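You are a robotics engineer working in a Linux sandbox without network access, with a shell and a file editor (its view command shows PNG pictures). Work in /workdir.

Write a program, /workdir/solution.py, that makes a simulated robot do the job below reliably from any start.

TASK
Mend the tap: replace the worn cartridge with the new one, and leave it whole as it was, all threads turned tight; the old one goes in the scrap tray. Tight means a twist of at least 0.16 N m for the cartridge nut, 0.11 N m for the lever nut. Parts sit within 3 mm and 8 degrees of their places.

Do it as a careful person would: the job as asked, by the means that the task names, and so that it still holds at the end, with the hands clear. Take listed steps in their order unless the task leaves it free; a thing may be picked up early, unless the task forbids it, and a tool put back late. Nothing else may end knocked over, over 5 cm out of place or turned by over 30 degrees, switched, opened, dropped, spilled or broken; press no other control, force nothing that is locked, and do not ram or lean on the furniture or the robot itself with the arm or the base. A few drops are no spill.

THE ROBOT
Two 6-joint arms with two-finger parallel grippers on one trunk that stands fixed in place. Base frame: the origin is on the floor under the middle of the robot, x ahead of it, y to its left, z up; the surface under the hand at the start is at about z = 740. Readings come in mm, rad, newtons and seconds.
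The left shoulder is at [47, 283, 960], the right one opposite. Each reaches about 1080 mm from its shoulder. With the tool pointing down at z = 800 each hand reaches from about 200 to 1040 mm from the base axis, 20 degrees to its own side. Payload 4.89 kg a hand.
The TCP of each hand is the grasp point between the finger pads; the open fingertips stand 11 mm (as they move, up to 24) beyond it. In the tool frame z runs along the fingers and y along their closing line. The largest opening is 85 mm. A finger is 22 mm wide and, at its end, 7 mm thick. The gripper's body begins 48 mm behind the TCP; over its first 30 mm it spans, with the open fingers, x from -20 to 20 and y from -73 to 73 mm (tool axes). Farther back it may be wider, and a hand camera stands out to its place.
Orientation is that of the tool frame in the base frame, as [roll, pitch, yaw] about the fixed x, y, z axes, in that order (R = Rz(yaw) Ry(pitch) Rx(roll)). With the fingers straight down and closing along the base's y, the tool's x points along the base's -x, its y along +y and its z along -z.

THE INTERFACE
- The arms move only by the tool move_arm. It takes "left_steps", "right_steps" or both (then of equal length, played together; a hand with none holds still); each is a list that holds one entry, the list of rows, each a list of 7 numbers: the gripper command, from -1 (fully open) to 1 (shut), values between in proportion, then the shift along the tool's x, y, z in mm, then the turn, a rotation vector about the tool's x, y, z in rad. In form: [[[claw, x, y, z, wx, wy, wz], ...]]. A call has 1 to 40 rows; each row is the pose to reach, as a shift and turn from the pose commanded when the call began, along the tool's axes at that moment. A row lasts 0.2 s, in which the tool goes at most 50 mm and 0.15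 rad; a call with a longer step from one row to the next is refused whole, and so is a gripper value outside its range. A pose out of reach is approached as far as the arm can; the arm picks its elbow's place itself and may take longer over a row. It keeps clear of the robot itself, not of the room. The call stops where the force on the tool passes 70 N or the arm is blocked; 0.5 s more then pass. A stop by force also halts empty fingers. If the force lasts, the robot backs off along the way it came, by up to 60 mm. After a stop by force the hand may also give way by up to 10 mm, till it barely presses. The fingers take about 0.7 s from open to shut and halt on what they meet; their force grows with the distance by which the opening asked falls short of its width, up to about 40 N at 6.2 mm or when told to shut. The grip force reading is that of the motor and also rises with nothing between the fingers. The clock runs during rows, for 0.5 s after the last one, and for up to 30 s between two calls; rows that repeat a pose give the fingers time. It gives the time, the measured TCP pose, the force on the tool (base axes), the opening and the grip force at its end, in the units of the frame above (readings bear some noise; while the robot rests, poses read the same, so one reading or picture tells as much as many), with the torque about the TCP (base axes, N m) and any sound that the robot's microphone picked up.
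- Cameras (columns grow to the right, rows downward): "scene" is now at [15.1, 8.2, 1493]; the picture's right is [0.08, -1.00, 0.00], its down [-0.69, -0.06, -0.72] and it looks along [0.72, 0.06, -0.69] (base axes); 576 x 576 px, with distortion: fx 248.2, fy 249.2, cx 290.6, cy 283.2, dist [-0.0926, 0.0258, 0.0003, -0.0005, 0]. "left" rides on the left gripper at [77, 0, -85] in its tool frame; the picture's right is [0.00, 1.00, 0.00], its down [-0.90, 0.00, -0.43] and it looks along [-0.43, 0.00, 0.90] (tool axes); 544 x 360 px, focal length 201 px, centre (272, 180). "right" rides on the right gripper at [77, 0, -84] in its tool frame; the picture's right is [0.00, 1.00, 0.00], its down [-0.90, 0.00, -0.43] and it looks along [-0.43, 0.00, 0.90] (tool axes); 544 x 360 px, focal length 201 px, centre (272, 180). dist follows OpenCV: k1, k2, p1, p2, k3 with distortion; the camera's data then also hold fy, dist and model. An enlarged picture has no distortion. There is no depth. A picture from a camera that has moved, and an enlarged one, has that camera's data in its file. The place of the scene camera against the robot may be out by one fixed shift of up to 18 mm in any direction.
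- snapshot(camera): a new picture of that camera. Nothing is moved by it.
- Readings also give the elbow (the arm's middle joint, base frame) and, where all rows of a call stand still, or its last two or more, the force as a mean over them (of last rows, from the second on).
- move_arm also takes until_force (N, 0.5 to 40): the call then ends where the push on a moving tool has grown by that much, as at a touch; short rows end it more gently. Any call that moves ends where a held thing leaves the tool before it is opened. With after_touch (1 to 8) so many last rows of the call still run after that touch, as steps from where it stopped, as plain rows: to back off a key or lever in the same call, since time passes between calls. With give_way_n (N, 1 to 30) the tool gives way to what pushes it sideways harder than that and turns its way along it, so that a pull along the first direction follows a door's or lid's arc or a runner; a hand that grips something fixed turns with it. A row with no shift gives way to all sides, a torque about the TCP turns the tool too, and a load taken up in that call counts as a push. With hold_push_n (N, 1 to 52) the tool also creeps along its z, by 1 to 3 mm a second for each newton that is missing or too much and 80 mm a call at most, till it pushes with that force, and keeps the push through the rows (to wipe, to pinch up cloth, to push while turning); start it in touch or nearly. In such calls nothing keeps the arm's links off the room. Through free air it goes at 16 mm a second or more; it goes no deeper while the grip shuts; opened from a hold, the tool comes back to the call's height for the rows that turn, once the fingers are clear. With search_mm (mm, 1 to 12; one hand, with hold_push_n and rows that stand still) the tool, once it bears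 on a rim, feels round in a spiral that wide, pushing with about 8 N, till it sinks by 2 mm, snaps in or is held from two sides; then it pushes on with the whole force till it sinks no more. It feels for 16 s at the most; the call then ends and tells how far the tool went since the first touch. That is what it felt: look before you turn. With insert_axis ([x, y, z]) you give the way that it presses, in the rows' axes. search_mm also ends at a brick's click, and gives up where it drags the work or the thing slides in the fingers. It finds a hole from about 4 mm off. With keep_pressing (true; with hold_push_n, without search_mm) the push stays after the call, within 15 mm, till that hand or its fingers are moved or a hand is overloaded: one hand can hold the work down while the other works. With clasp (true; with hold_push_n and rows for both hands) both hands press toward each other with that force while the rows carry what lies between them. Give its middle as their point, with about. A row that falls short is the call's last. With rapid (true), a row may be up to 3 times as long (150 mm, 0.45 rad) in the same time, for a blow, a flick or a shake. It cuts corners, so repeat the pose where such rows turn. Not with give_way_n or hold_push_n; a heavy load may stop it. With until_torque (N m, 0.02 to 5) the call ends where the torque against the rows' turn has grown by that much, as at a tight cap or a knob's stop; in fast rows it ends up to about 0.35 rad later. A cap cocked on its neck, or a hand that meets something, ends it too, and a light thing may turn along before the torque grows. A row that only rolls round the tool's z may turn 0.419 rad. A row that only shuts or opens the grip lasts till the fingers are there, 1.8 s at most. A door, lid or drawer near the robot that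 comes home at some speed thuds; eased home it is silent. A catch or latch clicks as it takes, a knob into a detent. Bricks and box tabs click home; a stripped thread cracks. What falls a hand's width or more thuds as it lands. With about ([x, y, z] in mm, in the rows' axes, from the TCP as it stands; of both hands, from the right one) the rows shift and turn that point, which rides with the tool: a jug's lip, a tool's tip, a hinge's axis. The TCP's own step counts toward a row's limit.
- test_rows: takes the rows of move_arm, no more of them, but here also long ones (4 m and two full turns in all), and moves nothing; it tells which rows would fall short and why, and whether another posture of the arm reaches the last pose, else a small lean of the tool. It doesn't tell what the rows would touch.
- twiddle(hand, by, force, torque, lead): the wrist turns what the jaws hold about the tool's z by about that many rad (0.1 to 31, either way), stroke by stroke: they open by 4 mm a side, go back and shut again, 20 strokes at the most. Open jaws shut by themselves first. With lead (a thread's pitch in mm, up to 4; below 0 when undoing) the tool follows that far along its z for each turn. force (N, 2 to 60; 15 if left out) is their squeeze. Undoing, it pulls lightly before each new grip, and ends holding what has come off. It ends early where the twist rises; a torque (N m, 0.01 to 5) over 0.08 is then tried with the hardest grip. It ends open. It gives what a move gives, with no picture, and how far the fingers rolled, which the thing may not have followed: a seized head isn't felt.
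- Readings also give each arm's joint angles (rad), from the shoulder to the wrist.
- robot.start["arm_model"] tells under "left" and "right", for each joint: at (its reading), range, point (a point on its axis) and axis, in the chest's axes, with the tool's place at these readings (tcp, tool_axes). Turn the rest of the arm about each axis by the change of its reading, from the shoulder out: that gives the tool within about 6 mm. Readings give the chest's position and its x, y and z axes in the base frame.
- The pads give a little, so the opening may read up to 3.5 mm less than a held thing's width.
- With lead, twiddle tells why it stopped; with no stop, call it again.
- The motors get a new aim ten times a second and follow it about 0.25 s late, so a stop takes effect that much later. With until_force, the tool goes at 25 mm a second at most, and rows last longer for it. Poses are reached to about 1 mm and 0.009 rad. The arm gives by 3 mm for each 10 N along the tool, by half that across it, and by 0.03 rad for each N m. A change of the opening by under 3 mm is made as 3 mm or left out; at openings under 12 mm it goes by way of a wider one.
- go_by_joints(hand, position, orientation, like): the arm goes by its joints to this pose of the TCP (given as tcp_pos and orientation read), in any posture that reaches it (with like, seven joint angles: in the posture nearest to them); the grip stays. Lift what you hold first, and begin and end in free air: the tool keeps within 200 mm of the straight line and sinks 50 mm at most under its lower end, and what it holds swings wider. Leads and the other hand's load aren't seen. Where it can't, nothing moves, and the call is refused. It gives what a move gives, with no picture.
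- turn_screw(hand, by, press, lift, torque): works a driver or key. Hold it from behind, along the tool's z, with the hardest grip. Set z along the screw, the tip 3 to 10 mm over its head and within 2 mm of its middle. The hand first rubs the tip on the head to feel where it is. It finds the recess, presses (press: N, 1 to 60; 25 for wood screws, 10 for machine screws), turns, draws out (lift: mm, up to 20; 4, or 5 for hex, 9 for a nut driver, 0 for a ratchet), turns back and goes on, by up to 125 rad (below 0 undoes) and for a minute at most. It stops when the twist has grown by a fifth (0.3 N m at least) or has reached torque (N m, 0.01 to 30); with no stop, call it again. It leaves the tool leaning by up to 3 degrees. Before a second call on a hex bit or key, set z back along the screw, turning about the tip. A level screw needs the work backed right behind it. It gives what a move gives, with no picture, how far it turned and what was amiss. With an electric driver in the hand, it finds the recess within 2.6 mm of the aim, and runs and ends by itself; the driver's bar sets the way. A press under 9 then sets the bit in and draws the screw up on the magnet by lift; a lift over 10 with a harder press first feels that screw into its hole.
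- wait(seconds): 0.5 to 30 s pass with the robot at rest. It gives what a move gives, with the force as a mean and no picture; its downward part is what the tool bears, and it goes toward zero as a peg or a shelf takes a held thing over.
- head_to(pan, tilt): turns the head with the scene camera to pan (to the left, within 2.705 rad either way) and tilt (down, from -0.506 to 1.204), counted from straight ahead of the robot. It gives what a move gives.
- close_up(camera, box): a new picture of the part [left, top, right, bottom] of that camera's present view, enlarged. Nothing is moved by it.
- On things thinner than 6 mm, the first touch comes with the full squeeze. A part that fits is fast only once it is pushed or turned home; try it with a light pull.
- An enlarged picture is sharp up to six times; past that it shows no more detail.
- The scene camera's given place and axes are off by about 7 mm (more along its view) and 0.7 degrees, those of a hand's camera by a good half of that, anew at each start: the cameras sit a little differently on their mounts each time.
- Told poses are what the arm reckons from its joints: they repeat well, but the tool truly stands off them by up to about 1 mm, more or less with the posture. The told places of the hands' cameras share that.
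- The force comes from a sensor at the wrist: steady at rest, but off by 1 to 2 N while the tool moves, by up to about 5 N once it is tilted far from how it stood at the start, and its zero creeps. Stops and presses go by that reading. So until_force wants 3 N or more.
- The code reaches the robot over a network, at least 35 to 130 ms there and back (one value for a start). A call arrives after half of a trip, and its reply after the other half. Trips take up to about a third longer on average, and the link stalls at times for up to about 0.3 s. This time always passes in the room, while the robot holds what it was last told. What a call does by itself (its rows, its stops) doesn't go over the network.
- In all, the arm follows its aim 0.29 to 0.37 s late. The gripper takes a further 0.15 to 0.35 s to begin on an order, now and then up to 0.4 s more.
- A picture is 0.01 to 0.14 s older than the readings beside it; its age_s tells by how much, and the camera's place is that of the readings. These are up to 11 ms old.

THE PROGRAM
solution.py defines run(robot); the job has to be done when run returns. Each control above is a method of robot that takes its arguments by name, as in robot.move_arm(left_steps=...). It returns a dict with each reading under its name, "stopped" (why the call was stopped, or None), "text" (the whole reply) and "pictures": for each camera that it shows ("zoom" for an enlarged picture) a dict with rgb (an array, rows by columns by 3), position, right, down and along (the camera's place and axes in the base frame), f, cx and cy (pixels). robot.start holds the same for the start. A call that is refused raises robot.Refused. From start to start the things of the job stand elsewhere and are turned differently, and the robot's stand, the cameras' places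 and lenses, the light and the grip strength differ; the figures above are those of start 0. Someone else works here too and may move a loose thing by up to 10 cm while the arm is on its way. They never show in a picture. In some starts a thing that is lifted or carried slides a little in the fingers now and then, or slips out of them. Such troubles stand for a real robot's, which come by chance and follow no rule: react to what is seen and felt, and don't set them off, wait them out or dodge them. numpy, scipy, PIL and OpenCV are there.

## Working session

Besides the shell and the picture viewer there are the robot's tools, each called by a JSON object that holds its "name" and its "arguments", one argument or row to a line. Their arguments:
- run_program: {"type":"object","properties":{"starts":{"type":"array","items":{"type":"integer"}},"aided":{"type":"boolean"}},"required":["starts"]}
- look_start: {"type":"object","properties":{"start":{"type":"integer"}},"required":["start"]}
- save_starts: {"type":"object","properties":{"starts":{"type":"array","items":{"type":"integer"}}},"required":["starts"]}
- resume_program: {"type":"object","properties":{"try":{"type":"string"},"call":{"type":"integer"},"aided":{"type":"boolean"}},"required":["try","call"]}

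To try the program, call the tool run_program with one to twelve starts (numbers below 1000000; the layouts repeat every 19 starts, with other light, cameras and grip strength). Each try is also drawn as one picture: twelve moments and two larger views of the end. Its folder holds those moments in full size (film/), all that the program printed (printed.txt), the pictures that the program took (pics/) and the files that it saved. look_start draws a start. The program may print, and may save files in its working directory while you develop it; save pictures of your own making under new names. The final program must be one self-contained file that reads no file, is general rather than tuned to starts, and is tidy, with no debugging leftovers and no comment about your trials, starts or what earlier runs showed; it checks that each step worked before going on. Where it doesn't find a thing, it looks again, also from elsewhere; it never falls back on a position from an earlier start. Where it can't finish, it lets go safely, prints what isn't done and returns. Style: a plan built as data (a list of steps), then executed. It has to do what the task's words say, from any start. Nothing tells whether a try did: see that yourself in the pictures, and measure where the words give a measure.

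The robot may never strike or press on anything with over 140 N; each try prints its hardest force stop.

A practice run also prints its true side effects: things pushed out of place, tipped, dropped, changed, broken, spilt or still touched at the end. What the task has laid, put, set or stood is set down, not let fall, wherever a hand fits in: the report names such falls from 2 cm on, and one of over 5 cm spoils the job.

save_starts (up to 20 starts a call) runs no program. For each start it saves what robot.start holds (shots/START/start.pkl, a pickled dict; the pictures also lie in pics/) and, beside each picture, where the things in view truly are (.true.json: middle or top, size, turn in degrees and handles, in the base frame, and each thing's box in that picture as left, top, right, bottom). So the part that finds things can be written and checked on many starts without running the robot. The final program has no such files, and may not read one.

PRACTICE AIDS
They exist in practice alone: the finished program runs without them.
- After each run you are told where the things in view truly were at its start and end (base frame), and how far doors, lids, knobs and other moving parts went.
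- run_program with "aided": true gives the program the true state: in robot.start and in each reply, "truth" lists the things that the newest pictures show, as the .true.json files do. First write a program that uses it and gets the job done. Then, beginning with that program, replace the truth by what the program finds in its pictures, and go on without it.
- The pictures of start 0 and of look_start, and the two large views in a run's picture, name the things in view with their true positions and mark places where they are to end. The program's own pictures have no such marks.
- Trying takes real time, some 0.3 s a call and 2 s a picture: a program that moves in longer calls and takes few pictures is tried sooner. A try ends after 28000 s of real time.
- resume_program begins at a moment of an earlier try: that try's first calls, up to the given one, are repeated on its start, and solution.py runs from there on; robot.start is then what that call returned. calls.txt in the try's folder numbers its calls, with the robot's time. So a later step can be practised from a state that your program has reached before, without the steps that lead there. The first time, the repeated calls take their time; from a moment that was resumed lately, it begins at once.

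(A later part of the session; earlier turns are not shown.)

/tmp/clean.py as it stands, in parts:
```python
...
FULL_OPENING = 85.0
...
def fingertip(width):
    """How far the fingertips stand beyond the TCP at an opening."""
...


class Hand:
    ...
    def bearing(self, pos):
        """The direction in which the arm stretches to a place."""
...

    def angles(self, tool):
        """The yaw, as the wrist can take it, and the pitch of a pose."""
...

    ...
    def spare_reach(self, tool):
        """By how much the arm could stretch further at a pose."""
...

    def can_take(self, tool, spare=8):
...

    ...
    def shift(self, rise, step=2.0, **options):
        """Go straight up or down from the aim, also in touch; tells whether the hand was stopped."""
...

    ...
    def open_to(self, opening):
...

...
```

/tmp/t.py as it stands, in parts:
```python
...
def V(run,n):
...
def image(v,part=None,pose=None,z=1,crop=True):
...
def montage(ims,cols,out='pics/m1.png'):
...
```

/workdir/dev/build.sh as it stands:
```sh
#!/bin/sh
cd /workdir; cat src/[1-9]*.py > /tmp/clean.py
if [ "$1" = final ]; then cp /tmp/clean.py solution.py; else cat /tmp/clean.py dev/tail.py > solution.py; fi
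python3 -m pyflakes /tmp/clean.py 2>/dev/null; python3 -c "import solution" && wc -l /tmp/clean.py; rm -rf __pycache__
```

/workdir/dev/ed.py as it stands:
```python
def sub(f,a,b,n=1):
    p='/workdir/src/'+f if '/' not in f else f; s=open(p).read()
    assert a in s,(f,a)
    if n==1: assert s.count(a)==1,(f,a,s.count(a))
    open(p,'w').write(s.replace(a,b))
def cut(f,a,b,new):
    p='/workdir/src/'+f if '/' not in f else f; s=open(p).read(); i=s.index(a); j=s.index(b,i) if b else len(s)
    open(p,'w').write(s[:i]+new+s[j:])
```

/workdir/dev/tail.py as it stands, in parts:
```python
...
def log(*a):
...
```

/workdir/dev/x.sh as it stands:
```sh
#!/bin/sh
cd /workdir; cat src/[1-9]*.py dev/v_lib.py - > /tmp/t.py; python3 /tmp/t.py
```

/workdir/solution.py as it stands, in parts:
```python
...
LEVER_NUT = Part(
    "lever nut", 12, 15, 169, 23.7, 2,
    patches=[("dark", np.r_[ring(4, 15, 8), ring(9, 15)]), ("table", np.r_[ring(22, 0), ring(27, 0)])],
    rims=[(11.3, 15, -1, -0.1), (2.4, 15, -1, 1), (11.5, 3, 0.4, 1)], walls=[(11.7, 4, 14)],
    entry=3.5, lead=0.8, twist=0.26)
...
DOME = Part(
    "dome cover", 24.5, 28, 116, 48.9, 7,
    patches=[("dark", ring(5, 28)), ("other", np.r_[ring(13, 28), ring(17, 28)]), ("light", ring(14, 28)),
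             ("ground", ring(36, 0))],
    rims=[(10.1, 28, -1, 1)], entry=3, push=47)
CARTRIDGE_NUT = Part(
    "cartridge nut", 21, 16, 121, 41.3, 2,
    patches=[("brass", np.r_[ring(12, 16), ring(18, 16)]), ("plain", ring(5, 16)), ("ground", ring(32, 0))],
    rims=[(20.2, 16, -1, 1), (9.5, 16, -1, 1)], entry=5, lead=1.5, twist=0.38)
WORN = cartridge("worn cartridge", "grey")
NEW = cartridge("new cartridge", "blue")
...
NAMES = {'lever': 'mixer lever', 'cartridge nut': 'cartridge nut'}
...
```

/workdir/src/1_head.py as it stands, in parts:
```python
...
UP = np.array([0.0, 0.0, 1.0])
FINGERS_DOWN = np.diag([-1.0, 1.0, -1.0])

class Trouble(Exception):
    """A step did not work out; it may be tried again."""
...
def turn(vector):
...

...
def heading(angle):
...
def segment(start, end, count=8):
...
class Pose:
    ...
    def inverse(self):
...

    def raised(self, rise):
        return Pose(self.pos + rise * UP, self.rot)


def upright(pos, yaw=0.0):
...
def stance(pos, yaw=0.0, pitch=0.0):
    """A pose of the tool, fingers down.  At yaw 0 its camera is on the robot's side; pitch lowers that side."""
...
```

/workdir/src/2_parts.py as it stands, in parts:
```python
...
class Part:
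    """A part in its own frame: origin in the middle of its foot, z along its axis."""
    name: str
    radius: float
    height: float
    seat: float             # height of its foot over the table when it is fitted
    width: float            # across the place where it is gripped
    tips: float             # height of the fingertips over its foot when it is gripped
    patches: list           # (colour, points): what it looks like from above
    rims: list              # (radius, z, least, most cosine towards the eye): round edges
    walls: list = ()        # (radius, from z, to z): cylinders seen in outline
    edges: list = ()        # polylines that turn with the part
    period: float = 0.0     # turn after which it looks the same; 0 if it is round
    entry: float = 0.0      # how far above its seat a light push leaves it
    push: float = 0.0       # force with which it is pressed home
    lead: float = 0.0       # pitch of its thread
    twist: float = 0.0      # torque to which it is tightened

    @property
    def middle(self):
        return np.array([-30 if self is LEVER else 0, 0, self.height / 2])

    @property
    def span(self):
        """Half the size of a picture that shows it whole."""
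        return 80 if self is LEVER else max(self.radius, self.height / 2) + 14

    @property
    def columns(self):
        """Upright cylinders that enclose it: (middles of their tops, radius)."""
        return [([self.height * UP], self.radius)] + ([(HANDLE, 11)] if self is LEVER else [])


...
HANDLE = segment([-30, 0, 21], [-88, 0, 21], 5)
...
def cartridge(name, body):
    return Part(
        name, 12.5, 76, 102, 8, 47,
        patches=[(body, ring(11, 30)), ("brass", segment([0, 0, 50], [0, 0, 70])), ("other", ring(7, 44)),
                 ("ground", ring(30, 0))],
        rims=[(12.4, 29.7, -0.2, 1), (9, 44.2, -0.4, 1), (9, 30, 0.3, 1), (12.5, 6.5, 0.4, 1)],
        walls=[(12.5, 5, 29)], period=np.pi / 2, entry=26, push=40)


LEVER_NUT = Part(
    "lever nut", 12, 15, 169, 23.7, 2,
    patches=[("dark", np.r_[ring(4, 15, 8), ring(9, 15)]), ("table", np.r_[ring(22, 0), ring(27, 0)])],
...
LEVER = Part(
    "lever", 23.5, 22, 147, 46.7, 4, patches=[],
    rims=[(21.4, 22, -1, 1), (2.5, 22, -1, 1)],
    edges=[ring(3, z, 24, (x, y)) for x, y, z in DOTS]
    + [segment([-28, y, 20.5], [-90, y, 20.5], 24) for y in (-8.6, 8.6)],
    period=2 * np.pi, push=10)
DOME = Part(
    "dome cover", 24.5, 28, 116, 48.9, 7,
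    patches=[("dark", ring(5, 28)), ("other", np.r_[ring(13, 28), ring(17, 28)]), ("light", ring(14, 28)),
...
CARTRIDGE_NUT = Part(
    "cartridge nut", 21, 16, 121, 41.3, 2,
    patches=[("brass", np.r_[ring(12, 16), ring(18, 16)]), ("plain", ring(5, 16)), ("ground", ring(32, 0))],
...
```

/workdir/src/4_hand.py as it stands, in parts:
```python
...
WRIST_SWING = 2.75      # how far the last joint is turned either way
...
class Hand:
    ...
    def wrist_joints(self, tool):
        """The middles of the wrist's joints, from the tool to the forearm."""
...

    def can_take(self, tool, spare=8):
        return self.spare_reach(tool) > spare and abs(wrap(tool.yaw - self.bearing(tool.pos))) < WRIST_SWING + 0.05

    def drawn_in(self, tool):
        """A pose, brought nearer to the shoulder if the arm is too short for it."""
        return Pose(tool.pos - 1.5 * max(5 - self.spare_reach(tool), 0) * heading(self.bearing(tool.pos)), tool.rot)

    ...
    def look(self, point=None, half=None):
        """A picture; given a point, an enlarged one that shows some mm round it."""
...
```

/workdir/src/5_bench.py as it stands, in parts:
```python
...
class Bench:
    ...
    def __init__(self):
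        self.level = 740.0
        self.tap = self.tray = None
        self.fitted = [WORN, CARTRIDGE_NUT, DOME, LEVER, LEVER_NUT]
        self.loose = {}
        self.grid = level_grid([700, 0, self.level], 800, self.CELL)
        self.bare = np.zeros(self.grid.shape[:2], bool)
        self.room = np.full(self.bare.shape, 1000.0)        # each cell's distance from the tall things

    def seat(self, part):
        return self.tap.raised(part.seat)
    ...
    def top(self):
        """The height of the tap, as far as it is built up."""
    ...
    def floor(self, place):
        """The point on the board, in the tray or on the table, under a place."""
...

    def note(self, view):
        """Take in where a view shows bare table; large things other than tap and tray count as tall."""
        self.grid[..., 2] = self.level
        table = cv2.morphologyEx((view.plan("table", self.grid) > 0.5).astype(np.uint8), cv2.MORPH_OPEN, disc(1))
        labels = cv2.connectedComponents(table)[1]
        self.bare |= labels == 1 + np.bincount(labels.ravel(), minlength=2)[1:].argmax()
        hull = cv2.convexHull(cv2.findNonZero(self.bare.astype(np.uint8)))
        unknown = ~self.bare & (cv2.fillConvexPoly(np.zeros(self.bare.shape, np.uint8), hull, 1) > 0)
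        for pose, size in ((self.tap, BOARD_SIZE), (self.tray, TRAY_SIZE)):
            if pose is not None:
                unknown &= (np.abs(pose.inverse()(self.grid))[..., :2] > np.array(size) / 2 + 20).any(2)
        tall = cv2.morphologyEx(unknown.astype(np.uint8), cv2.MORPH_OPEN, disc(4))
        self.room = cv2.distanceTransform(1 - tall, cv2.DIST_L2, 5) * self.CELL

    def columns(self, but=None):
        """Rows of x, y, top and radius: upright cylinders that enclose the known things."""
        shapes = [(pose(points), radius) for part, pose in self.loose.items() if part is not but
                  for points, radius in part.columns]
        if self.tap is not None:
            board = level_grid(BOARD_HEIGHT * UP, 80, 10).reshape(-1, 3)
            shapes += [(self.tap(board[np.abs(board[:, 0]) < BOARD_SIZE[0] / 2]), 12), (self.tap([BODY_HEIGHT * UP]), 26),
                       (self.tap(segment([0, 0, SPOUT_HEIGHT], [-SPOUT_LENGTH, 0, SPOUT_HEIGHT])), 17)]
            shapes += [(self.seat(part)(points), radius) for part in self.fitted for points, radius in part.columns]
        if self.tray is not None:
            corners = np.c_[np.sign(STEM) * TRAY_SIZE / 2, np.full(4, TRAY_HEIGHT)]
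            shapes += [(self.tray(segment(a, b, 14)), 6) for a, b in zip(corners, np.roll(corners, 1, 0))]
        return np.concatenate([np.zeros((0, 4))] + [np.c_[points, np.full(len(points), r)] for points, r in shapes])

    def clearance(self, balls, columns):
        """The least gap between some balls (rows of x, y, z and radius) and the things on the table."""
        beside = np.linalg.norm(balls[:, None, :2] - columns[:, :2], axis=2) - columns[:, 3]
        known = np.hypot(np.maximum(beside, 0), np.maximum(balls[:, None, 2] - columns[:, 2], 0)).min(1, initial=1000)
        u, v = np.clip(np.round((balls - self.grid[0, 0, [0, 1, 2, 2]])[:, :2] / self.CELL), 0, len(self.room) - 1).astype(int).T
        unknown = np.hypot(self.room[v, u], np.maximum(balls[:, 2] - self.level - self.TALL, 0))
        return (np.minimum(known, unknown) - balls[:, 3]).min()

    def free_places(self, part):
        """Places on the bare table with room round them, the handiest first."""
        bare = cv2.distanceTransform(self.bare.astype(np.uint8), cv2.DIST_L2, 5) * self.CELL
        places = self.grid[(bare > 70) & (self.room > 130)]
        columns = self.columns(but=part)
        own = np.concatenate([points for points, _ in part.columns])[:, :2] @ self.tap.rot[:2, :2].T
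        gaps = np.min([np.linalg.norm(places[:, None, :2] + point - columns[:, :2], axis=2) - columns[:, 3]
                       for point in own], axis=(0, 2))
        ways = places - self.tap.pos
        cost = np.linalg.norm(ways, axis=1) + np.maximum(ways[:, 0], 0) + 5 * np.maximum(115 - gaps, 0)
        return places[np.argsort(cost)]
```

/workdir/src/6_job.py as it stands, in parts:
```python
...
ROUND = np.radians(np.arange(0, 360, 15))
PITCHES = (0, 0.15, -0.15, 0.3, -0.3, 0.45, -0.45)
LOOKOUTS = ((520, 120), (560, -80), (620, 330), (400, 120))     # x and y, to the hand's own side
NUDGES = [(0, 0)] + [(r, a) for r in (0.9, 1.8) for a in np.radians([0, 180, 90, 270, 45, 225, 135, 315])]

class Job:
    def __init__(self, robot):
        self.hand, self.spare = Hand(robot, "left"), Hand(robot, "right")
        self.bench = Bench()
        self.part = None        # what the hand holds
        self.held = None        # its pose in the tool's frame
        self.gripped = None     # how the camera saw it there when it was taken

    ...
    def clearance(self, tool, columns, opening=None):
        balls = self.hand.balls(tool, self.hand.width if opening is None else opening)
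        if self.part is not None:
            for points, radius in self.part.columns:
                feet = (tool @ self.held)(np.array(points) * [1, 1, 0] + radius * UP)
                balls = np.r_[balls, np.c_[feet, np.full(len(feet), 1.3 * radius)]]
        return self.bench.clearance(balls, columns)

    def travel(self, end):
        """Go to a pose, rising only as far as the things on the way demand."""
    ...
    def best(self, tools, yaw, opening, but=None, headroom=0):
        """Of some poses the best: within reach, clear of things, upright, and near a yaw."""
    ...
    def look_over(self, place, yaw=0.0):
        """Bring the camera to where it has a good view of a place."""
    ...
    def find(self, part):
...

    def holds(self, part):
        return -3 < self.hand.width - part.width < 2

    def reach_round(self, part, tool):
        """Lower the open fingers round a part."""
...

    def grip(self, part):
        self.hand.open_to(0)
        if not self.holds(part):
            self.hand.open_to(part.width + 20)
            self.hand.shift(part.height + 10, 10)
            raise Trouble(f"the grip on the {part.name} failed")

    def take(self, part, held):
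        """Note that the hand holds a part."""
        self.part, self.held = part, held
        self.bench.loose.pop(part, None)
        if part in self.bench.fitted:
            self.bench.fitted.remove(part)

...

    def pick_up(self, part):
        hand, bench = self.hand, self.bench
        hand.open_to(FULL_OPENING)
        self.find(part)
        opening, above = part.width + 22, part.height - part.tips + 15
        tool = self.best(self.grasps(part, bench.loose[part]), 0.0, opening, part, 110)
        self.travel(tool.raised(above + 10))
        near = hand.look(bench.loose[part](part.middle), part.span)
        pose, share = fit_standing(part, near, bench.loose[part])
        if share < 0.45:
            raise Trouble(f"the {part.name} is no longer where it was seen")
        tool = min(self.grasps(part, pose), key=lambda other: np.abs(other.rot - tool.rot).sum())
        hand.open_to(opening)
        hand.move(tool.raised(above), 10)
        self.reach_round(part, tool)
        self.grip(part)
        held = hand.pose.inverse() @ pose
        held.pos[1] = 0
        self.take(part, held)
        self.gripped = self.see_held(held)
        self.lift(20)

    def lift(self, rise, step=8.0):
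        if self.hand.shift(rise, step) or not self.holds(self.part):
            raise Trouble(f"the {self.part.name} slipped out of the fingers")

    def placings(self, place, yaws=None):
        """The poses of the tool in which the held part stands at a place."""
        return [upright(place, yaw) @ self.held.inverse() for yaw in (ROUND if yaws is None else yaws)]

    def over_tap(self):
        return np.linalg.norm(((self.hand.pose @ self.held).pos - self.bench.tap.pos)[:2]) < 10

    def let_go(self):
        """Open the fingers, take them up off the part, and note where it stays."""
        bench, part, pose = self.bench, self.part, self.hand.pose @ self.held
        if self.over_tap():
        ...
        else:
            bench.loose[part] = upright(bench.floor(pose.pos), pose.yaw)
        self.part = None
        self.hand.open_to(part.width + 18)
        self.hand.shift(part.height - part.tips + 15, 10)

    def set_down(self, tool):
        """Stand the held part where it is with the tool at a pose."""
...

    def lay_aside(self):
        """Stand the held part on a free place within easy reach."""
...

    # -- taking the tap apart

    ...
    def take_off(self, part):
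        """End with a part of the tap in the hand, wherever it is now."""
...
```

```bash
cd /workdir; grep -m1 -A14 "> take_off  lever$" runs/022_start40/log.txt | head -3; grep -B12 -m1 "> take_off  lever$" runs/022_start40/log.txt | sed -e 's/  */ /g' | cut -c1-190; dev/x.sh <<'EOF'
ims=[]
for r in ('022_start38','022_start46','022_start45'):
    for l in open(f'runs/{r}/log.txt'):
        if 'SAMPLE' in l:
            a,b,t=l.split('|')[1].split(); 
            if r=='022_start38' or int(t)>2: ims.append(image(V(r,int(b))))
v=V('022_start40',max(int(f[-8:-4]) for f in glob.glob('runs/022_start40/v*.pkl'))); print(v.p['truth']); ims.append(image(v))
montage(ims[:12],4)
EOF
```

```text
[  97  161.4] > take_off  lever
[  97  161.4]  > pull_off  lever
[  97  161.4]   > grip_on_tap  lever P([651.13  50.12 913.11] y-0.2 t0.0)
[ 88 142.4] . 2 [ 1. -0.18 0.05 -0.49 0. 0. 0. ] -> [650.9, 50.1, 960.2] F [-0.2, -0.9, -0.1] T -0.03 w 24.0 q 2.747 
[ 89 145.0] . 9 [ -0.03 -145.44 -151.35 -0.36 -0. 0. -0. ] -> [650.1, 260.4, 960.8] F [-0.4, -0.4, 0.2] T 0.01 w 43.6 q 2.424 ['heard: thud']
[ 90 146.8] . 2 [-1. 0. 0. 0. 0. 0. 0.] -> [650.1, 260.2, 960.8] F [-0.3, -0.7, -0.1] T 0.0 w 84.7 q 2.424 
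[ 91 150.4] > look_over [650. 260. 740.7]
[ 91 150.4] > travel P([650. 260. 965.7] y-0.0 t0.0)
[ 92 155.5] . 21 [-1. 0.22 0.34 -4.9 -0.01 0. 2.38] -> [649.7, 260.0, 965.2] F [0.2, -0.5, -0.5] T -0.01 w 84.7 q 0.045 
[ 93 156.7] . 2 [-1. -0.15 0. -0.25 0. 0. -0. ] -> [649.7, 260.0, 965.2] F [0.3, -0.5, -0.7] T -0.01 w 84.7 q 0.045 
[ 94 156.7] > look_out 520 120
[ 94 156.7] > travel P([ 520. 120. 1250.7] y-0.0 t11.5)
[ 95 160.3] . 13 [ -1. 129.96 -139.67 -285.36 0. -0.2 0. ] -> [520.7, 120.5, 1251.8] F [1.3, -0.3, -0.1] T 0.0 w 84.7 q 0.36 
[ 96 161.4] . 2 [-1. 0.45 -0.25 0.47 0. -0. 0. ] -> [520.1, 120.5, 1251.0] F [0.6, -0.2, -0.4] T -0.01 w 84.7 q 0.36 
[ 97 161.4] < look_out = V97 
[ 97 161.4] > take_off lever
[]
```

View /workdir/pics/m1.png

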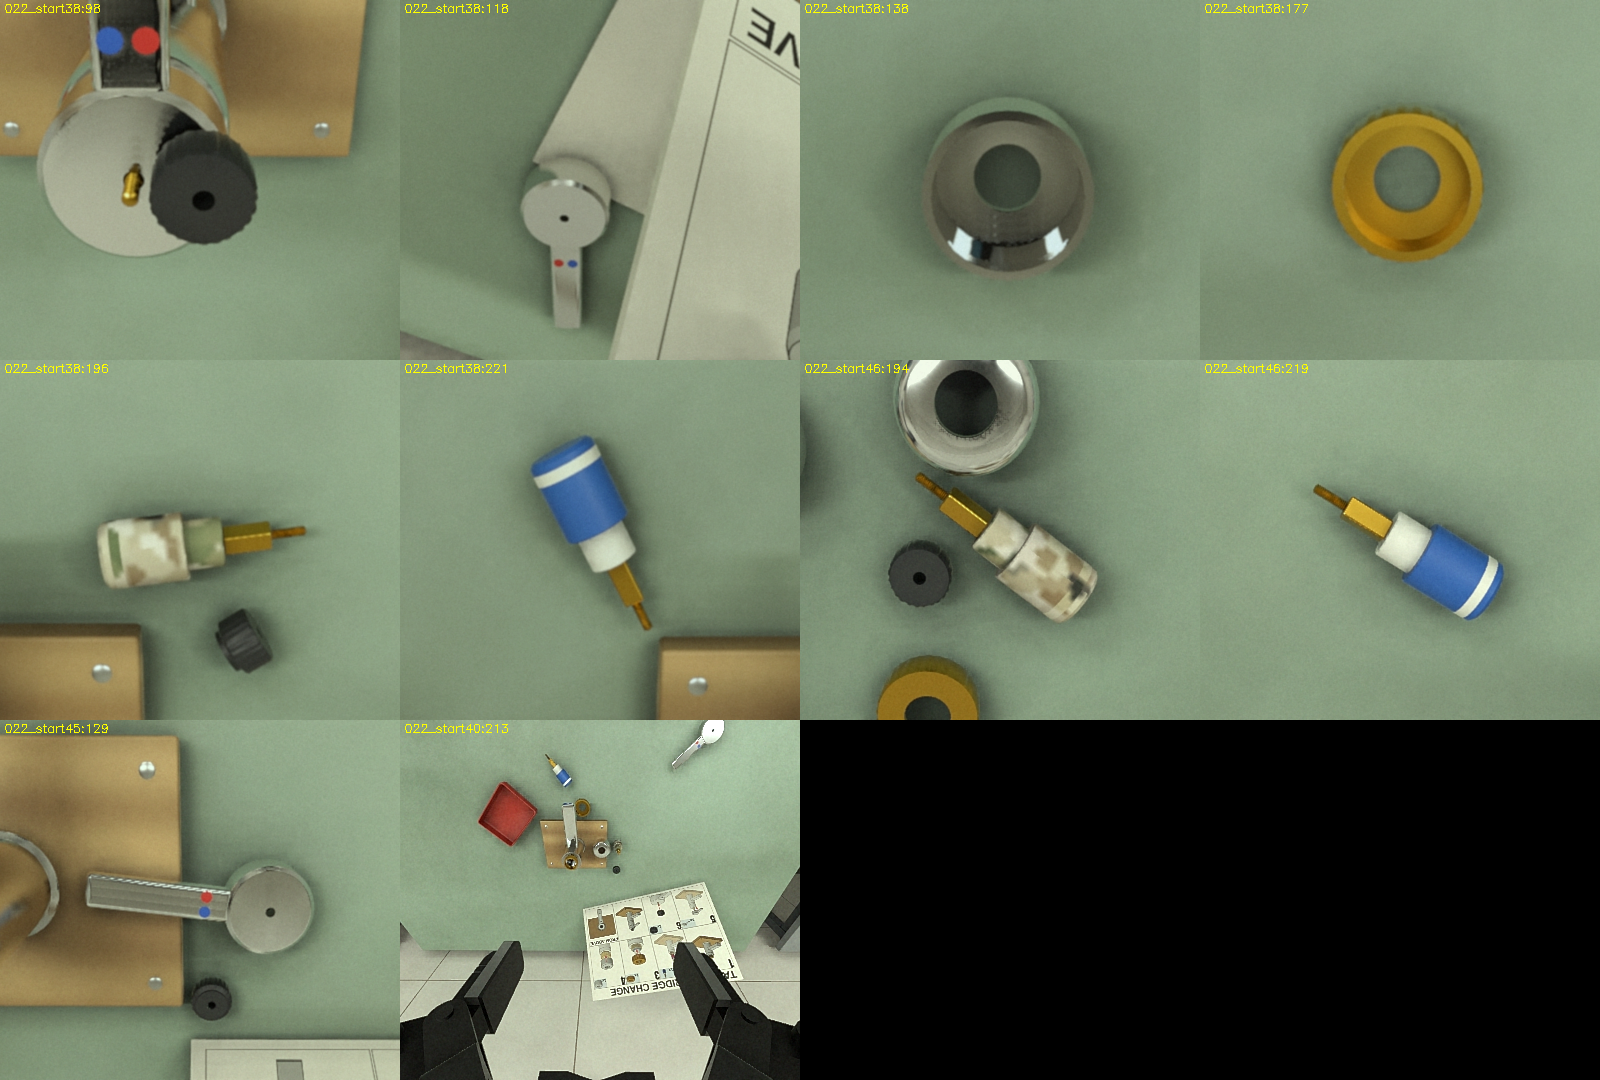

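```bash
cd /workdir; cp -r src src_021; cd dev; python3 - <<'EOF'
from ed import *
sub('1_head.py','''    def raised(self, rise):''','''    @property
    def quarters(self):
        """By how many quarter turns its z axis is tipped from the vertical."""
        return round(np.arccos(np.clip(self.rot[2, 2], -1, 1)) / QUARTER)

    def raised(self, rise):''')
sub('1_head.py','''FINGERS_DOWN =''','''QUARTER = np.pi / 2
FINGERS_DOWN =''')
sub('2_parts.py','''    patches: list           # (colour''','''    waist: float            # height over its foot at which it is gripped when it has fallen over
    patches: list           # (colour''')
cut('2_parts.py','    @property\n    def columns','DOTS = ','''    @property
    def columns(self):
        """Cylinders along its z that enclose it: (points on their axes, radius)."""
        return [(segment([0, 0, 0], self.height * UP, 5), self.radius)] + ([(HANDLE, 11)] if self is LEVER else [])

    def resting(self, place, yaw=0.0, quarters=0):
        """Its pose with its middle over a place, tipped by some quarter turns."""
        rot = turn([0, quarters * QUARTER, 0])
        height = self.radius if quarters % 2 else self.height / 2
        return upright(place, yaw) @ Pose(height * UP - rot @ UP * self.height / 2, rot)


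''')
sub('2_parts.py','name, 12.5, 76, 102, 8, 47,','name, 12.5, 76, 102, 8, 47, 18,')
sub('2_parts.py','169, 23.7, 2,','169, 23.7, 2, 8,')
sub('2_parts.py','147, 46.7, 4, patches','147, 46.7, 4, 11, patches')
sub('2_parts.py','116, 48.9, 7,','116, 48.9, 7, 12,')
sub('2_parts.py','121, 41.3, 2,','121, 41.3, 2, 8,')
cut('5_bench.py','        shapes = [(pose(points), radius) for part','        if self.tap is not None:\n            board','''        shapes = [(pose(points) + radius * UP * (pose.quarters % 2), radius) for part, pose in self.loose.items()
                  if part is not but for points, radius in part.columns]
''')
sub('5_bench.py','''        return (np.minimum(known, unknown) - balls[:, 3]).min()''','''        table = np.where(balls[:, 3] > 22, balls[:, 2] - self.level, 1000)
        return (np.min([known, unknown, table], axis=0) - balls[:, 3]).min()''')
sub('5_bench.py','''        self.room = np.full(self.bare.shape, 1000.0)        # each cell's distance from the tall things
''','''        self.room = np.full(self.bare.shape, 1000.0)        # each cell's distance from the tall things
        self.inland = np.zeros(self.bare.shape)             # and from the table's edge
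''')
sub('5_bench.py','''        unknown = ~self.bare & (cv2.fillConvexPoly(np.zeros(self.bare.shape, np.uint8), hull, 1) > 0)
''','''        self.inland = self.distances(cv2.fillConvexPoly(np.zeros(self.bare.shape, np.uint8), hull, 1))
        unknown = ~self.bare & (self.inland > 0)
''')
sub('5_bench.py','''        self.room = cv2.distanceTransform(1 - tall, cv2.DIST_L2, 5) * self.CELL
''','''        self.room = self.distances(1 - tall)

    def distances(self, mask):
        return cv2.distanceTransform(mask.astype(np.uint8), cv2.DIST_L2, 5) * self.CELL
''')
cut('5_bench.py','        bare = cv2.distanceTransform(self.bare','        columns = self.columns(but=part)','''        free = (self.distances(self.bare) > 60) & (self.room > 130)
        places = self.grid[free]
''')
sub('5_bench.py','''        cost = np.linalg.norm(ways, axis=1) + np.maximum(ways[:, 0], 0) + 5 * np.maximum(115 - gaps, 0)
''','''        cost = (np.linalg.norm(ways, axis=1) + np.maximum(ways[:, 0], 0) + 5 * np.maximum(95 - gaps, 0)
                + 2 * np.maximum(150 - self.inland[free], 0))
''')
sub('6_job.py','''        self.gripped = None ''','''        self.width = None       # how wide it is between the pads
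        self.gripped = None ''')
sub('6_job.py','''NUDGES =''','''LEANS = (0.65, 0.65 - QUARTER)      # the pitches between which a fallen part is given a quarter turn
NUDGES =''')
cut('6_job.py','            for points, radius in self.part.columns:','        return self.bench.clearance','''            for points, radius in self.part.columns:
                middles = (tool @ self.held)(points) + radius * UP * (1 - (tool @ self.held).quarters % 2)
                balls = np.r_[balls, np.c_[middles, np.full(len(middles), radius)]]
''')
sub('6_job.py','''    def holds(self, part):
        return -3 < self.hand.width - part.width < 2
''','''    def fallen_grasps(self, part, pose, pitches):
        """The poses in which the tool can grip a fallen part by its waist, leaning towards its top."""
        waist = pose(part.waist * UP)
        height = waist[2] - self.bench.floor(waist)[2]
        tools = []
        for pitch in pitches:
            depth = min(5, (height - 1 - 11 * abs(np.sin(pitch))) / np.cos(pitch))
            tools += [stance(waist, yaw, pitch) @ upright([0, 0, depth - fingertip(2 * part.radius)])
                      for yaw in (ROUND if pose.quarters == 2 else (pose.yaw, pose.yaw + np.pi))]
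        return [tool for tool in tools if pose.quarters == 2 or tool.rot[:, 2] @ pose.rot[:, 2] < 0.1]

    def holds(self):
        return -3 < self.hand.width - self.width < 2
''')
sub('6_job.py','self.holds(part)','self.holds()',0)
sub('6_job.py','self.holds(self.part)','self.holds()',0)
cut('6_job.py','    def grip(self, part):','    def take(self','''    def grip(self, part, width=None):
        self.width = width or part.width
        self.hand.open_to(0)
        if not self.holds():
            self.hand.open_to(self.width + 20)
            self.hand.shift(part.height + 10, 10)
            raise Trouble(f"the grip on the {part.name} failed")

''')
sub('6_job.py','''    def pick_up(self, part):
        hand, bench = self.hand, self.bench
        hand.open_to(FULL_OPENING)
        self.find(part)
''','''    def turn_over(self, part):
        """Give a fallen part a quarter turn towards upright; if the hand has no room for that, move it into the open."""
        hand, bench, pose = self.hand, self.bench, self.bench.loose[part]
        opening, columns = 2 * part.radius + 22, bench.columns(but=part)
        leaning = [tool for tool in self.fallen_grasps(part, pose, LEANS)
                   if hand.can_take(tool.raised(60), 30) and self.clearance(tool, columns, opening) > 3]
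        tool = self.best(leaning or self.fallen_grasps(part, pose, PITCHES), hand.bearing(pose.pos), opening, part, 60)
        hand.open_to(opening)
        self.travel(tool.raised(2 * part.radius + 15))
        self.reach_round(part, tool)
        self.grip(part, 2 * part.radius)
        if pose.quarters == 2:
            pose = part.resting(bench.floor(pose.pos), tool.yaw, 2)
        self.take(part, hand.pose.inverse() @ pose)
        self.lift(30)
        self.lay_aside(pose.quarters - bool(leaning))

    def pick_up(self, part):
        hand, bench = self.hand, self.bench
        hand.open_to(FULL_OPENING)
        self.find(part)
''')
cut('6_job.py','    def placings(self','    def over_tap','''    def placings(self, place, yaws=ROUND, quarters=0):
        """The poses of the tool in which the held part rests at a place."""
        tools = [self.part.resting(place, yaw, tipped) @ self.held.inverse()
                 for yaw in yaws for tipped in {quarters, -quarters}]
        return [tool for tool in tools if min(LEANS) - 0.1 < self.hand.angles(tool)[1] < max(LEANS) + 0.1]

''')
sub('6_job.py','''            bench.loose[part] = upright(bench.floor(pose.pos), pose.yaw)
        self.part = None
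        self.hand.open_to(part.width + 18)
''','''            bench.leave(part, pose)
        self.part = None
        self.hand.open_to(self.width + 18)
''')
sub('6_job.py','''            bench.loose[part] = upright(bench.floor(pose.pos), pose.yaw)
''','''            bench.leave(part, pose)
''')
sub('5_bench.py','''    def note(self, view):''','''    def leave(self, part, pose):
        """Note that a part has come to rest under a pose."""
        sense = np.sign(pose.rot[:, 2] @ heading(pose.yaw)) or 1
        self.loose[part] = part.resting(self.floor(pose(part.height / 2 * UP)), pose.yaw, sense * pose.quarters)

    def note(self, view):''')
cut('6_job.py','    def lay_aside(self):','    # -- taking the tap apart','''    def lay_aside(self, quarters=0):
        """Put the held part on a free place within easy reach, upright or tipped by some quarter turns."""
        hand, bench, part = self.hand, self.bench, self.part
        columns = bench.columns()
        for place in bench.free_places(part):
            if (not 110 < hand.spare_reach(stance(place + 225 * UP, hand.bearing(place))) < 420
                    or self.clearance(stance(place + 20 * UP), columns, FULL_OPENING) < 25):
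                continue
            tools = [tool for tool in self.placings(place, [bench.tap.yaw] if part is LEVER else ROUND, quarters)
                     if hand.can_take(tool.raised(40), 40) and self.clearance(tool, columns, self.width + 18) > 20]
            if quarters == 1:       # its top towards the arm, ready for the next turn
                tools = [tool for tool in tools if (tool @ self.held).rot[:, 2] @ heading(hand.bearing(place)) < -0.4]
            if tools:
                return self.set_down(self.best(tools, hand.pose.yaw, self.width + 18))
        raise Trouble(f"there is no room for the {part.name}")

''')
EOF
grep -n "def clearance" -A9 ../src/6_job.py
```

```text
21:    def clearance(self, tool, columns, opening=None):
22-        balls = self.hand.balls(tool, self.hand.width if opening is None else opening)
23-        if self.part is not None:
24-            for points, radius in self.part.columns:
25-                middles = (tool @ self.held)(points) + radius * UP * (1 - (tool @ self.held).quarters % 2)
26-                balls = np.r_[balls, np.c_[middles, np.full(len(middles), radius)]]
27-        return self.bench.clearance(balls, columns)
28-
29-    def travel(self, end):
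30-        """Go to a pose, rising only as far as the things on the way demand."""
```

```bash
cd /workdir/dev; python3 - <<'EOF'
from ed import *
sub('5_bench.py','''        table = np.where(balls[:, 3] > 22, balls[:, 2] - self.level, 1000)
        return (np.min([known, unknown, table], axis=0) - balls[:, 3]).min()''','''        return (np.minimum(known, unknown) - balls[:, 3]).min()''')
cut('6_job.py','    def clearance(self, tool','    def travel(self','''    def clearance(self, tool, columns, opening=None):
        """The least gap between the hand at a pose, with what it holds, and the things round it."""
        balls = self.hand.balls(tool, self.hand.width if opening is None else opening)
        over_table = min(z - radius for _, _, z, radius in balls if radius > 22) - self.bench.level
        if self.part is not None:
            pose = tool @ self.held
            for points, radius in self.part.columns:
                middles = pose(points) + radius * UP * (1 - pose.quarters % 2)
                balls = np.r_[balls, np.c_[middles, np.full(len(middles), 1.3 * radius)]]
        return min(self.bench.clearance(balls, columns), over_table)

''')
cut('4_hand.py','    def can_take(self','    def drawn_in','''    def can_take(self, tool, spare=8):
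        outer, inner, _ = self.wrist_joints(tool)
        swing = np.arccos(np.clip((inner - outer) @ tool.rot[:, 0] / self.wrist_length, -1, 1))
        return swing < WRIST_SWING + 0.05 and self.spare_reach(tool) > spare

''')
EOF
cd ..; cat > dev/exp_flip.py <<'EOF'

def sample(job, part):
    hand, bench = job.hand, job.bench
    pose = bench.loose[part]; mid = pose(part.height / 2 * UP); place = bench.floor(mid)
    hand.open_to(85); job.look_over(place); a = hand.look(place, 150); b = hand.look(mid, part.span + 8)
    t = _S['truth'][NAMES.get(part.name, part.name)]; d = np.array(t['centre']) - mid
    log('SAMPLE', part.name, '|', a.num, b.num, t['tilt'], round(pose.yaw if pose.rot[:, 2] @ heading(pose.yaw) >= 0 else pose.yaw + np.pi, 3))
    print(part.name[:11], pose.quarters, t['tilt'], np.round(d[:2]), end='; ')
    bench.loose[part] = Pose(pose.pos + [d[0], d[1], 0], pose.rot)
    return abs(t['tilt'] - 90 * pose.quarters) < 20
def tip(job, part):
    hand, bench = job.hand, job.bench; pose = bench.loose[part]; q = pose.quarters
    waist = pose(part.waist * UP); h = waist[2] - bench.level; pitch = 0.65
    depth = min(5, (h - 1 - 11 * abs(np.sin(pitch))) / np.cos(pitch)); opening = 2 * part.radius + 22; columns = bench.columns(part)
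    tools = [stance(waist, yaw, pitch) @ upright([0, 0, depth - fingertip(2 * part.radius)]) for yaw in (ROUND if q == 0 else (pose.yaw, pose.yaw + np.pi))]
    if q == 1: tools = [t for t in tools if t.rot[:, 2] @ pose.rot[:, 2] > 0]
    tool = job.best(tools, hand.bearing(waist), opening, part, 60)
    hand.open_to(opening); job.travel(tool.raised(part.height + 15)); job.reach_round(part, tool); job.grip(part, 2 * part.radius)
    job.take(part, hand.pose.inverse() @ (pose if q else upright(pose.pos, tool.yaw))); job.lift(30)
    columns = bench.columns()
    for place in bench.free_places(part):
        tools = [t for t in job.placings(place, ROUND, q + 1) if hand.can_take(t.raised(40), 60) and job.clearance(t, columns, 70) > 25 and (q or (t @ job.held).rot[:, 2] @ heading(hand.bearing(place)) > 0.4)]
        if tools and 130 < hand.spare_reach(stance(place + 225 * UP)) < 420: return job.set_down(job.best(tools, hand.bearing(place), 60))
def flip(job, part):
    job.take_off(part); job.lay_aside(); sample(job, part)
    tip(job, part)
    if not sample(job, part): return print()
    if part.height < 50:
        tip(job, part)
        if not sample(job, part): return print()
    while job.bench.loose[part].quarters:
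        job.turn_over(part)
        if not sample(job, part): break
    print()
PLAN = PLAN[:4] + [("a", flip, LEVER_NUT), PLAN[5]] + [("a", flip, p) for p in (DOME, CARTRIDGE_NUT, WORN, NEW)]
EOF
dev/build.sh; cat dev/exp_flip.py >> solution.py
```

```text
1257 /tmp/clean.py
```

{"name": "run_program", "arguments": {
  "starts": [38,42,46],
  "aided": true
}}

```text
start 38: the program did not end by itself; ended at 33672 s after 19799 calls; force stops 0; side effects: none; picture: runs/023_start38/film.png
truly, at the start (base frame, mm): new cartridge middle [614.0, 80.0, 778.0], turned 179.0 degrees; mixer lever middle [714.0, 150.0, 898.0], turned -90.0 degrees; dome cover middle [750.0, 150.0, 870.0], turned -90.0 degrees; lever nut middle [750.0, 150.0, 916.0], turned -90.0 degrees; scrap top [760.0, -130.0, 744.0], turned -90.0 degrees; scrap tray middle [760.0, -130.0, 754.0], turned -90.0 degrees
truly, at the end (base frame, mm): new cartridge middle [614.0, 80.0, 778.0], turned 179.0 degrees; dome cover middle [622.0, -39.0, 765.0], turned 180.0 degrees; scrap top [760.0, -130.0, 744.0], turned -90.0 degrees; scrap tray middle [760.0, -130.0, 754.0], turned -90.0 degrees
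0 [-15.   1.]; dome cover 1 90 [11. -0.]; dome cover 1 90 [-0.  0.]; dome cover 1 90 [-0.  0.]; dome cover 1 90 [-0. -1.]; dome cover 1 90 [1. 0.]; dome cover 1 90 [-1.  0.]; dome cover 1 90 [-0.  0.]; dome cover 1 90 [-0.  0.]; dome cover 1 90 [-1. -0.]; dome cover 1 90 [-1. -0.]; dome cover 1 90 [1. 0.]; dome cover 1 90 [0. 0.]; dome cover 1 90 [ 4. -1.]; dome cover 1 90 [3. 0.]; dome cover 1 90 [-1.  0.]; dome cover 1 90 [ 7. -0.]; dome cover 1 90 [ 4. -0.]; dome cover 1 90 [-1. -0.]; dome cover 1 90 [ 1. -0.]; dome cover 1 90 [-0.  0.]; dome cover 1 90 [1. 0.]; dome cover 1 90 [-13.   0.]; dome cover 1 90 [-3. -0.]; dome cover 1 90 [ 2. -0.]; dome cover 1 90 [-1. -0.]; dome cover 1 90 [-1. -0.]; dome cover 1 90 [2. 0.]; dome cover 1 90 [-9. -1.]; dome cover 1 90 [-4.  1.]; dome cover 1 90 [ 0. -0.]; dome cover 1 90 [ 0. -1.]; dome cover 1 90 [-1.  0.]; dome cover 1 90 [-1.  1.]; dome cover 1 90 [-0. -1.]; dome cover 1 90 [-1.  0.]; dome cover 1 90 [-0.  0.]; dome cover 1 90 [-0. -0.]; dome cover 1 90 [-1.  0.]; dome cover 1 90 [-1.  0.]; dome cover 1 90 [ 0. -1.]; dome cover 1 90 [-0.  0.]; dome cover 1 90 [-1.  0.]; dome cover 1 90 [-0.  0.]; dome cover 1 90 [-0. -0.]; dome cover 1 90 [-2.  0.]; dome cover 1 90 [-3. -0.]; dome cover 1 90 [12.  0.]; dome cover 1 90 [-1. -0.]; dome cover 1 90 [-0.  0.]; dome cover 1 90 [-1.  0.]; dome cover 1 90 [1. 0.]; dome cover 1 90 [2. 0.]; dome cover 1 90 [-9.  0.]; dome cover 1 90 [-3.  0.]; dome cover 1 90 [-1.  0.]; dome cover 1 90 [-1.  0.]; dome cover 1 90 [-1. -0.]; dome cover 1 90 [-1.  0.]; dome cover 1 90 [-5.  0.]; dome cover 1 90 [2. 1.]; dome cover 1 90 [-1. -0.]; dome cover 1 90 [-1.  0.]; dome cover 1 90 [-2. -0.]; dome cover 1 90 [-1.  0.]; dome cover 1 90 [-2.  0.]; dome cover 1 90 [-2. -0.]; dome cover 1 90 [-1.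 -0.]; dome cover 1 90 [-2.  0.]; dome cover 1 90 [-2. -0.]; dome cover 1 90 [-1.  1.]; dome cover 1 90 [-1. -0.]; dome cover 1 90 [-1.  0.]; dome cover 1 90 [-0. -0.]; dome cover 1 90 [-2.  0.]; dome cover 1 90 [-1.  0.]; dome cover 1 90 [-1. -1.]; dome cover 1 90 [-0.  0.]; dome cover 1 90 [-1.  0.]; dome cover 1 90 [-1. -0.]; dome cover 1 90 [-0. -1.]; dome cover 1 90 [-5.  1.]; dome cover 1 90 [-3. -1.]; dome cover 1 90 [-4.  1.]; dome cover 1 90 [-1. -0.]; dome cover 1 90 [13.  0.]; dome cover 1 90 [-7. -0.]; dome cover 1 90 [2. 0.]; dome cover 1 90 [2. 0.]; dome cover 1 90 [ 0. -0.]; dome cover 1 90 [0. 0.]; dome cover 1 90 [-0. -1.]; dome cover 1 90 [3. 0.]; dome cover 1 90 [2. 1.];

start 42: the program ran to its end; ended at 963 s after 524 calls; force stops 0; side effects: none; picture: runs/023_start42/film.png
truly, at the start (base frame, mm): new cartridge middle [668.0, 55.0, 778.0], turned 171.0 degrees; mixer lever middle [814.0, 200.0, 898.0], turned -90.0 degrees; dome cover middle [850.0, 200.0, 870.0], turned -90.0 degrees; lever nut middle [850.0, 200.0, 916.0], turned -90.0 degrees; scrap top [834.0, -3.0, 744.0], turned -170.0 degrees
truly, at the end (base frame, mm): new cartridge middle [660.0, -10.0, 778.0], turned -156.0 degrees; mixer lever middle [654.0, 320.0, 751.0], turned -90.0 degrees; dome cover middle [610.0, 161.0, 754.0], turned 53.0 degrees; scrap top [834.0, -3.0, 744.0], turned -170.0 degrees; scrap tray middle [834.0, -3.0, 754.0], turned -170.0 degrees
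lever nut 0 0 [-0.  0.]; lever nut 1 90 [-1.  2.]; lever nut 2 180 [ 0. -3.]; lever nut 1 90 [-1.  1.]; lever nut 0 0 [-1. -1.]; 
dome cover 0 0 [-0. -1.]; dome cover 1 90 [-0. -0.]; dome cover 2 180 [-0. -0.]; dome cover 1 90 [7. 8.]; dome cover 0 0 [-0.  1.]; 
cartridge n 0 0 [-0. -0.]; cartridge n 1 90 [-0. -0.]; cartridge n 2 180 [-0. -1.]; cartridge n 1 90 [-3.  2.]; cartridge n 0 0 [ 2. -1.]; 
worn cartri 0 0 [-0. -0.]; worn cartri 1 90 [-0. -2.]; worn cartri 0 0 [ 0. -0.]; 
new cartrid 0 0 [-0.  0.]; new cartrid 1 90 [-1.  1.]; new cartrid 0 0 [-0. -0.]; 
The tap is mended.
t 962.9 calls 524

start 46: the program ran to its end; ended at 969 s after 554 calls; force stops 0; side effects: mx new is still touched; picture: runs/023_start46/film.png
truly, at the start (base frame, mm): new cartridge middle [507.0, 7.0, 778.0], turned 53.0 degrees; mixer lever middle [614.0, 200.0, 898.0], turned -90.0 degrees; dome cover middle [650.0, 200.0, 870.0], turned -90.0 degrees; lever nut middle [650.0, 200.0, 916.0], turned -90.0 degrees; scrap top [660.0, -80.0, 744.0], turned -90.0 degrees; tap leaflet middle [833.0, 593.0, 873.0], turned -98.0 degrees
truly, at the end (base frame, mm): new cartridge middle [500.0, -110.0, 833.0], turned 45.0 degrees; mixer lever middle [416.0, 100.0, 751.0], turned -90.0 degrees; cartridge nut middle [399.0, -14.0, 748.0], turned 36.0 degrees; dome cover middle [590.0, 501.0, 754.0], turned -45.0 degrees; lever nut middle [590.0, 390.0, 747.0], turned 0.0 degrees; worn cartridge middle [463.0, -89.0, 752.0], turned -120.0 degrees; scrap top [660.0, -80.0, 744.0], turned -90.0 degrees; scrap tray middle [660.0, -80.0, 754.0], turned -90.0 degrees
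lever nut 0 0 [1. 0.]; lever nut 1 90 [-0.  1.]; lever nut 2 179 [0. 2.]; a: the grip on the lever nut failed
lever nut 0 180 [2. 1.]; lever nut 1 90 [ 9. -1.]; lever nut 2 0 [-0. -0.]; 
dome cover 0 0 [0. 0.]; dome cover 1 90 [-0.  0.]; dome cover 2 180 [1. 0.]; dome cover 1 90 [-1.  3.]; dome cover 0 0 [-0.  1.]; 
cartridge n 0 0 [ 1. -0.]; cartridge n 1 90 [0. 0.]; cartridge n 2 179 [-0. -2.]; cartridge n 1 90 [ 3. -0.]; cartridge n 0 0 [-1. -4.]; 
worn cartri 0 0 [1. 0.]; worn cartri 1 90 [-1. -0.]; a: the hand was stopped on its way
a: the worn cartridge did not come to stand where it should
a: the worn cartridge did not come to stand where it should
a: the worn cartridge did not come to stand where it should
Not done: a; a
t 968.9 calls 554
```

```bash
cd /workdir; du -sh runs/023_start38; df -h . | tail -1; grep -n "SAMPLE dome" runs/023_start38/log.txt | head -8; awk '/SAMPLE dome/{n++} n==5' runs/023_start38/log.txt | grep -E "> (turn_over|travel|take|lay_aside|set_down|reach)" | sed -e 's/  */ /g' | cut -c1-140 | head -12; echo; grep -m1 -B14 "TROUBLE" runs/023_start46/log.txt | sed -e 's/  */ /g' | cut -c1-170; echo; grep -m1 -B8 -A12 "TROUBLE.*stopped on its way" runs/023_start46/log.txt | sed -e 's/  */ /g' | cut -c1-200
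```

```text
2.7G	runs/023_start38
/dev/vda        252G  7.6G   74G  10% /
390:[ 245  393.6] SAMPLE dome cover | 244 245 0 0.0
420:[ 263  428.0] SAMPLE dome cover | 262 263 90 -1.572
451:[ 282  464.3] SAMPLE dome cover | 281 282 180 -1.838
486:[ 301  501.1] SAMPLE dome cover | 300 301 90 1.565
522:[ 319  532.3] SAMPLE dome cover | 318 319 90 1.574
558:[ 337  563.1] SAMPLE dome cover | 336 337 90 1.566
594:[ 355  593.8] SAMPLE dome cover | 354 355 90 1.574
630:[ 373  624.3] SAMPLE dome cover | 372 373 90 1.565
[ 319 532.3] > turn_over dome cover
[ 320 533.9] > travel P([619.01 -42. 844.8 ] y-89.8 t0.0)
[ 322 538.5] > reach_round dome cover P([619.01 -42. 780.8 ] y-89.8 t0.0)
[ 324 545.1] > take dome cover P([-11.45 -0.14 16.07] y-0.1 t89.8)
[ 325 546.8] > lay_aside 1
[ 325 546.8] > set_down P([620.19 -42.6 780.9 ] y-90.1 t0.2)
[ 325 546.8] > travel P([620.19 -42.6 820.9 ] y-90.1 t0.2)
[ 333 558.5] > travel P([620.52 -39.78 965.3 ] y-0.0 t0.0)

[ 138 231.0] SAMPLE lever nut | 137 138 179 4.452
[ 138 231.0] > turn_over lever nut
[ 138 231.0] > fallen_grasps lever nut P([590. 392. 754.9] y75.1 t0.0) [0.65,-0.92]
[ 138 231.0] < fallen_grasps = [P([575.04 392. 766.58] y-0.0 t37.2),P([575.55 388.13 766.58] y15.0 t37.2),P([577.04 384.52 766.58] y30.0 t37.2),P([579.42 381.42 766.58] y
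[ 139 233.0] . 2 [-0.08 0. 0. 0. 0. 0. 0. ] -> [589.8, 390.4, 964.4] F [-0.7, -0.9, 0.0] T 0.0 w 46.0 q -0.199 
[ 139 233.0] > travel P([582.52 379.04 805.58] y60.0 t37.2)
[ 140 236.7] . 15 [ -0.08 7.37 -11.33 54.05 -0.34 -0.59 -1.01] -> [583.3, 379.3, 910.9] F [1.5, 0.0, 0.4] T 0.14 w 46.0 q 1.023 
[ 141 238.4] . 5 [-0.08 63.8 0.12 83.59 0. -0. -0. ] -> [582.4, 379.0, 805.5] F [0.8, -0.9, 0.9] T 0.13 w 46.0 q 1.025 
[ 141 238.4] > reach_round lever nut P([582.52 379.04 766.58] y60.0 t37.2)
[ 142 241.4] . 11 [-0.08 23.56 0.09 31.03 0. 0. 0. ] {'until_force': 6} -> [582.3, 379.4, 766.7] F [0.8, -0.5, 0.5] T 0.11 w 46.0 q 1.025 
[ 142 241.4] > grip lever nut 24
[ 143 242.6] . 2 [1. 0. 0. 0. 0. 0. 0.] -> [582.3, 379.0, 767.1] F [0.9, -0.5, 2.0] T 0.08 w 0.0 q 1.025 stopped in row 1 (left hand): the held thing left the tool; the c
[ 144 244.4] . 2 [-0.04 0. 0. 0. 0. 0. 0. ] -> [582.1, 379.0, 766.8] F [1.1, -0.4, -0.1] T 0.12 w 44.0 q 1.025 
[ 145 245.9] . 4 [ -0.04 -15.15 -0.11 -19.89 0. 0. 0. ] -> [582.2, 379.2, 791.9] F [0.7, 0.1, 0.6] T 0.06 w 44.0 q 1.025 
[ 145 245.9] ! TROUBLE grip the grip on the lever nut failed

[ 488 895.7] > take worn cartridge P([11.18 -0.13 34.38] y-0.2 t37.4)
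[ 488 895.7] > lift 30
[ 489 897.5] . 5 [ 1. 23.86 -0.07 -18.19 0. 0. 0. ] -> [485.0, 320.0, 793.9] F [-0.8, -1.1, -3.6] T -0.17 w 24.8 q -0.035 
[ 489 897.5] > lay_aside 0
[ 489 897.5] > set_down P([ 488. -109.78 774. ] y-0.3 t37.4)
[ 489 897.5] > travel P([ 488. -109.78 814. ] y-0.3 t37.4)
[ 490 899.4] . 4 [ 1. 71.57 -0.21 -54.57 -0. 0. -0. ] -> [484.7, 320.2, 884.4] F [-0.4, -1.3, -3.1] T -0.21 w 24.8 q -0.035 
[ 491 903.4] . 16 [ 1. -1.52 -429.86 -0.11 -0. -1.57 0.01] -> [488.4, -110.2, 883.2] F [-0.3, 0.2, 0.6] T 0.02 w 0.0 q 0.74 stopped in row 16 (left hand): the held thing left the tool; the commanded p
[ 491 903.4] ! TROUBLE travel the hand was stopped on its way
[ 491 903.4] ! TROUBLE set_down the hand was stopped on its way
[ 491 903.4] ! TROUBLE lay_aside the hand was stopped on its way
[ 491 903.4] ! TROUBLE turn_over the hand was stopped on its way
[ 491 903.4] > take_stock 
[ 492 904.5] . 2 [1. 0. 0. 0. 0. 0. 0.] -> [488.4, -110.2, 883.3] F [-0.7, 0.0, 0.3] T 0.02 w 0.0 q 0.74 
[ 492 904.5] > let_go 
[ 493 906.3] . 2 [-0.01 0. 0. 0. 0. 0. 0. ] -> [488.4, -110.2, 883.3] F [-0.5, 0.1, 0.3] T 0.02 w 43.6 q 0.74 
[ 494 908.3] . 6 [ -0.01 -26.73 0.2 -34.95 0. 0. 0. ] -> [488.3, -110.3, 926.8] F [-0.4, -0.7, 0.0] T 0.07 w 43.6 q 0.74 
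[ 494 908.3] > take_off worn cartridge
[ 494 908.3] > pick_up worn cartridge
[ 495 910.0] . 2 [-1. 0. 0. 0. 0. 0. 0.] -> [488.3, -110.3, 926.7] F [-0.4, -0.2, 0.2] T 0.03 w 85.2 q 0.74 
[ 495 910.0] > find worn cartridge
```

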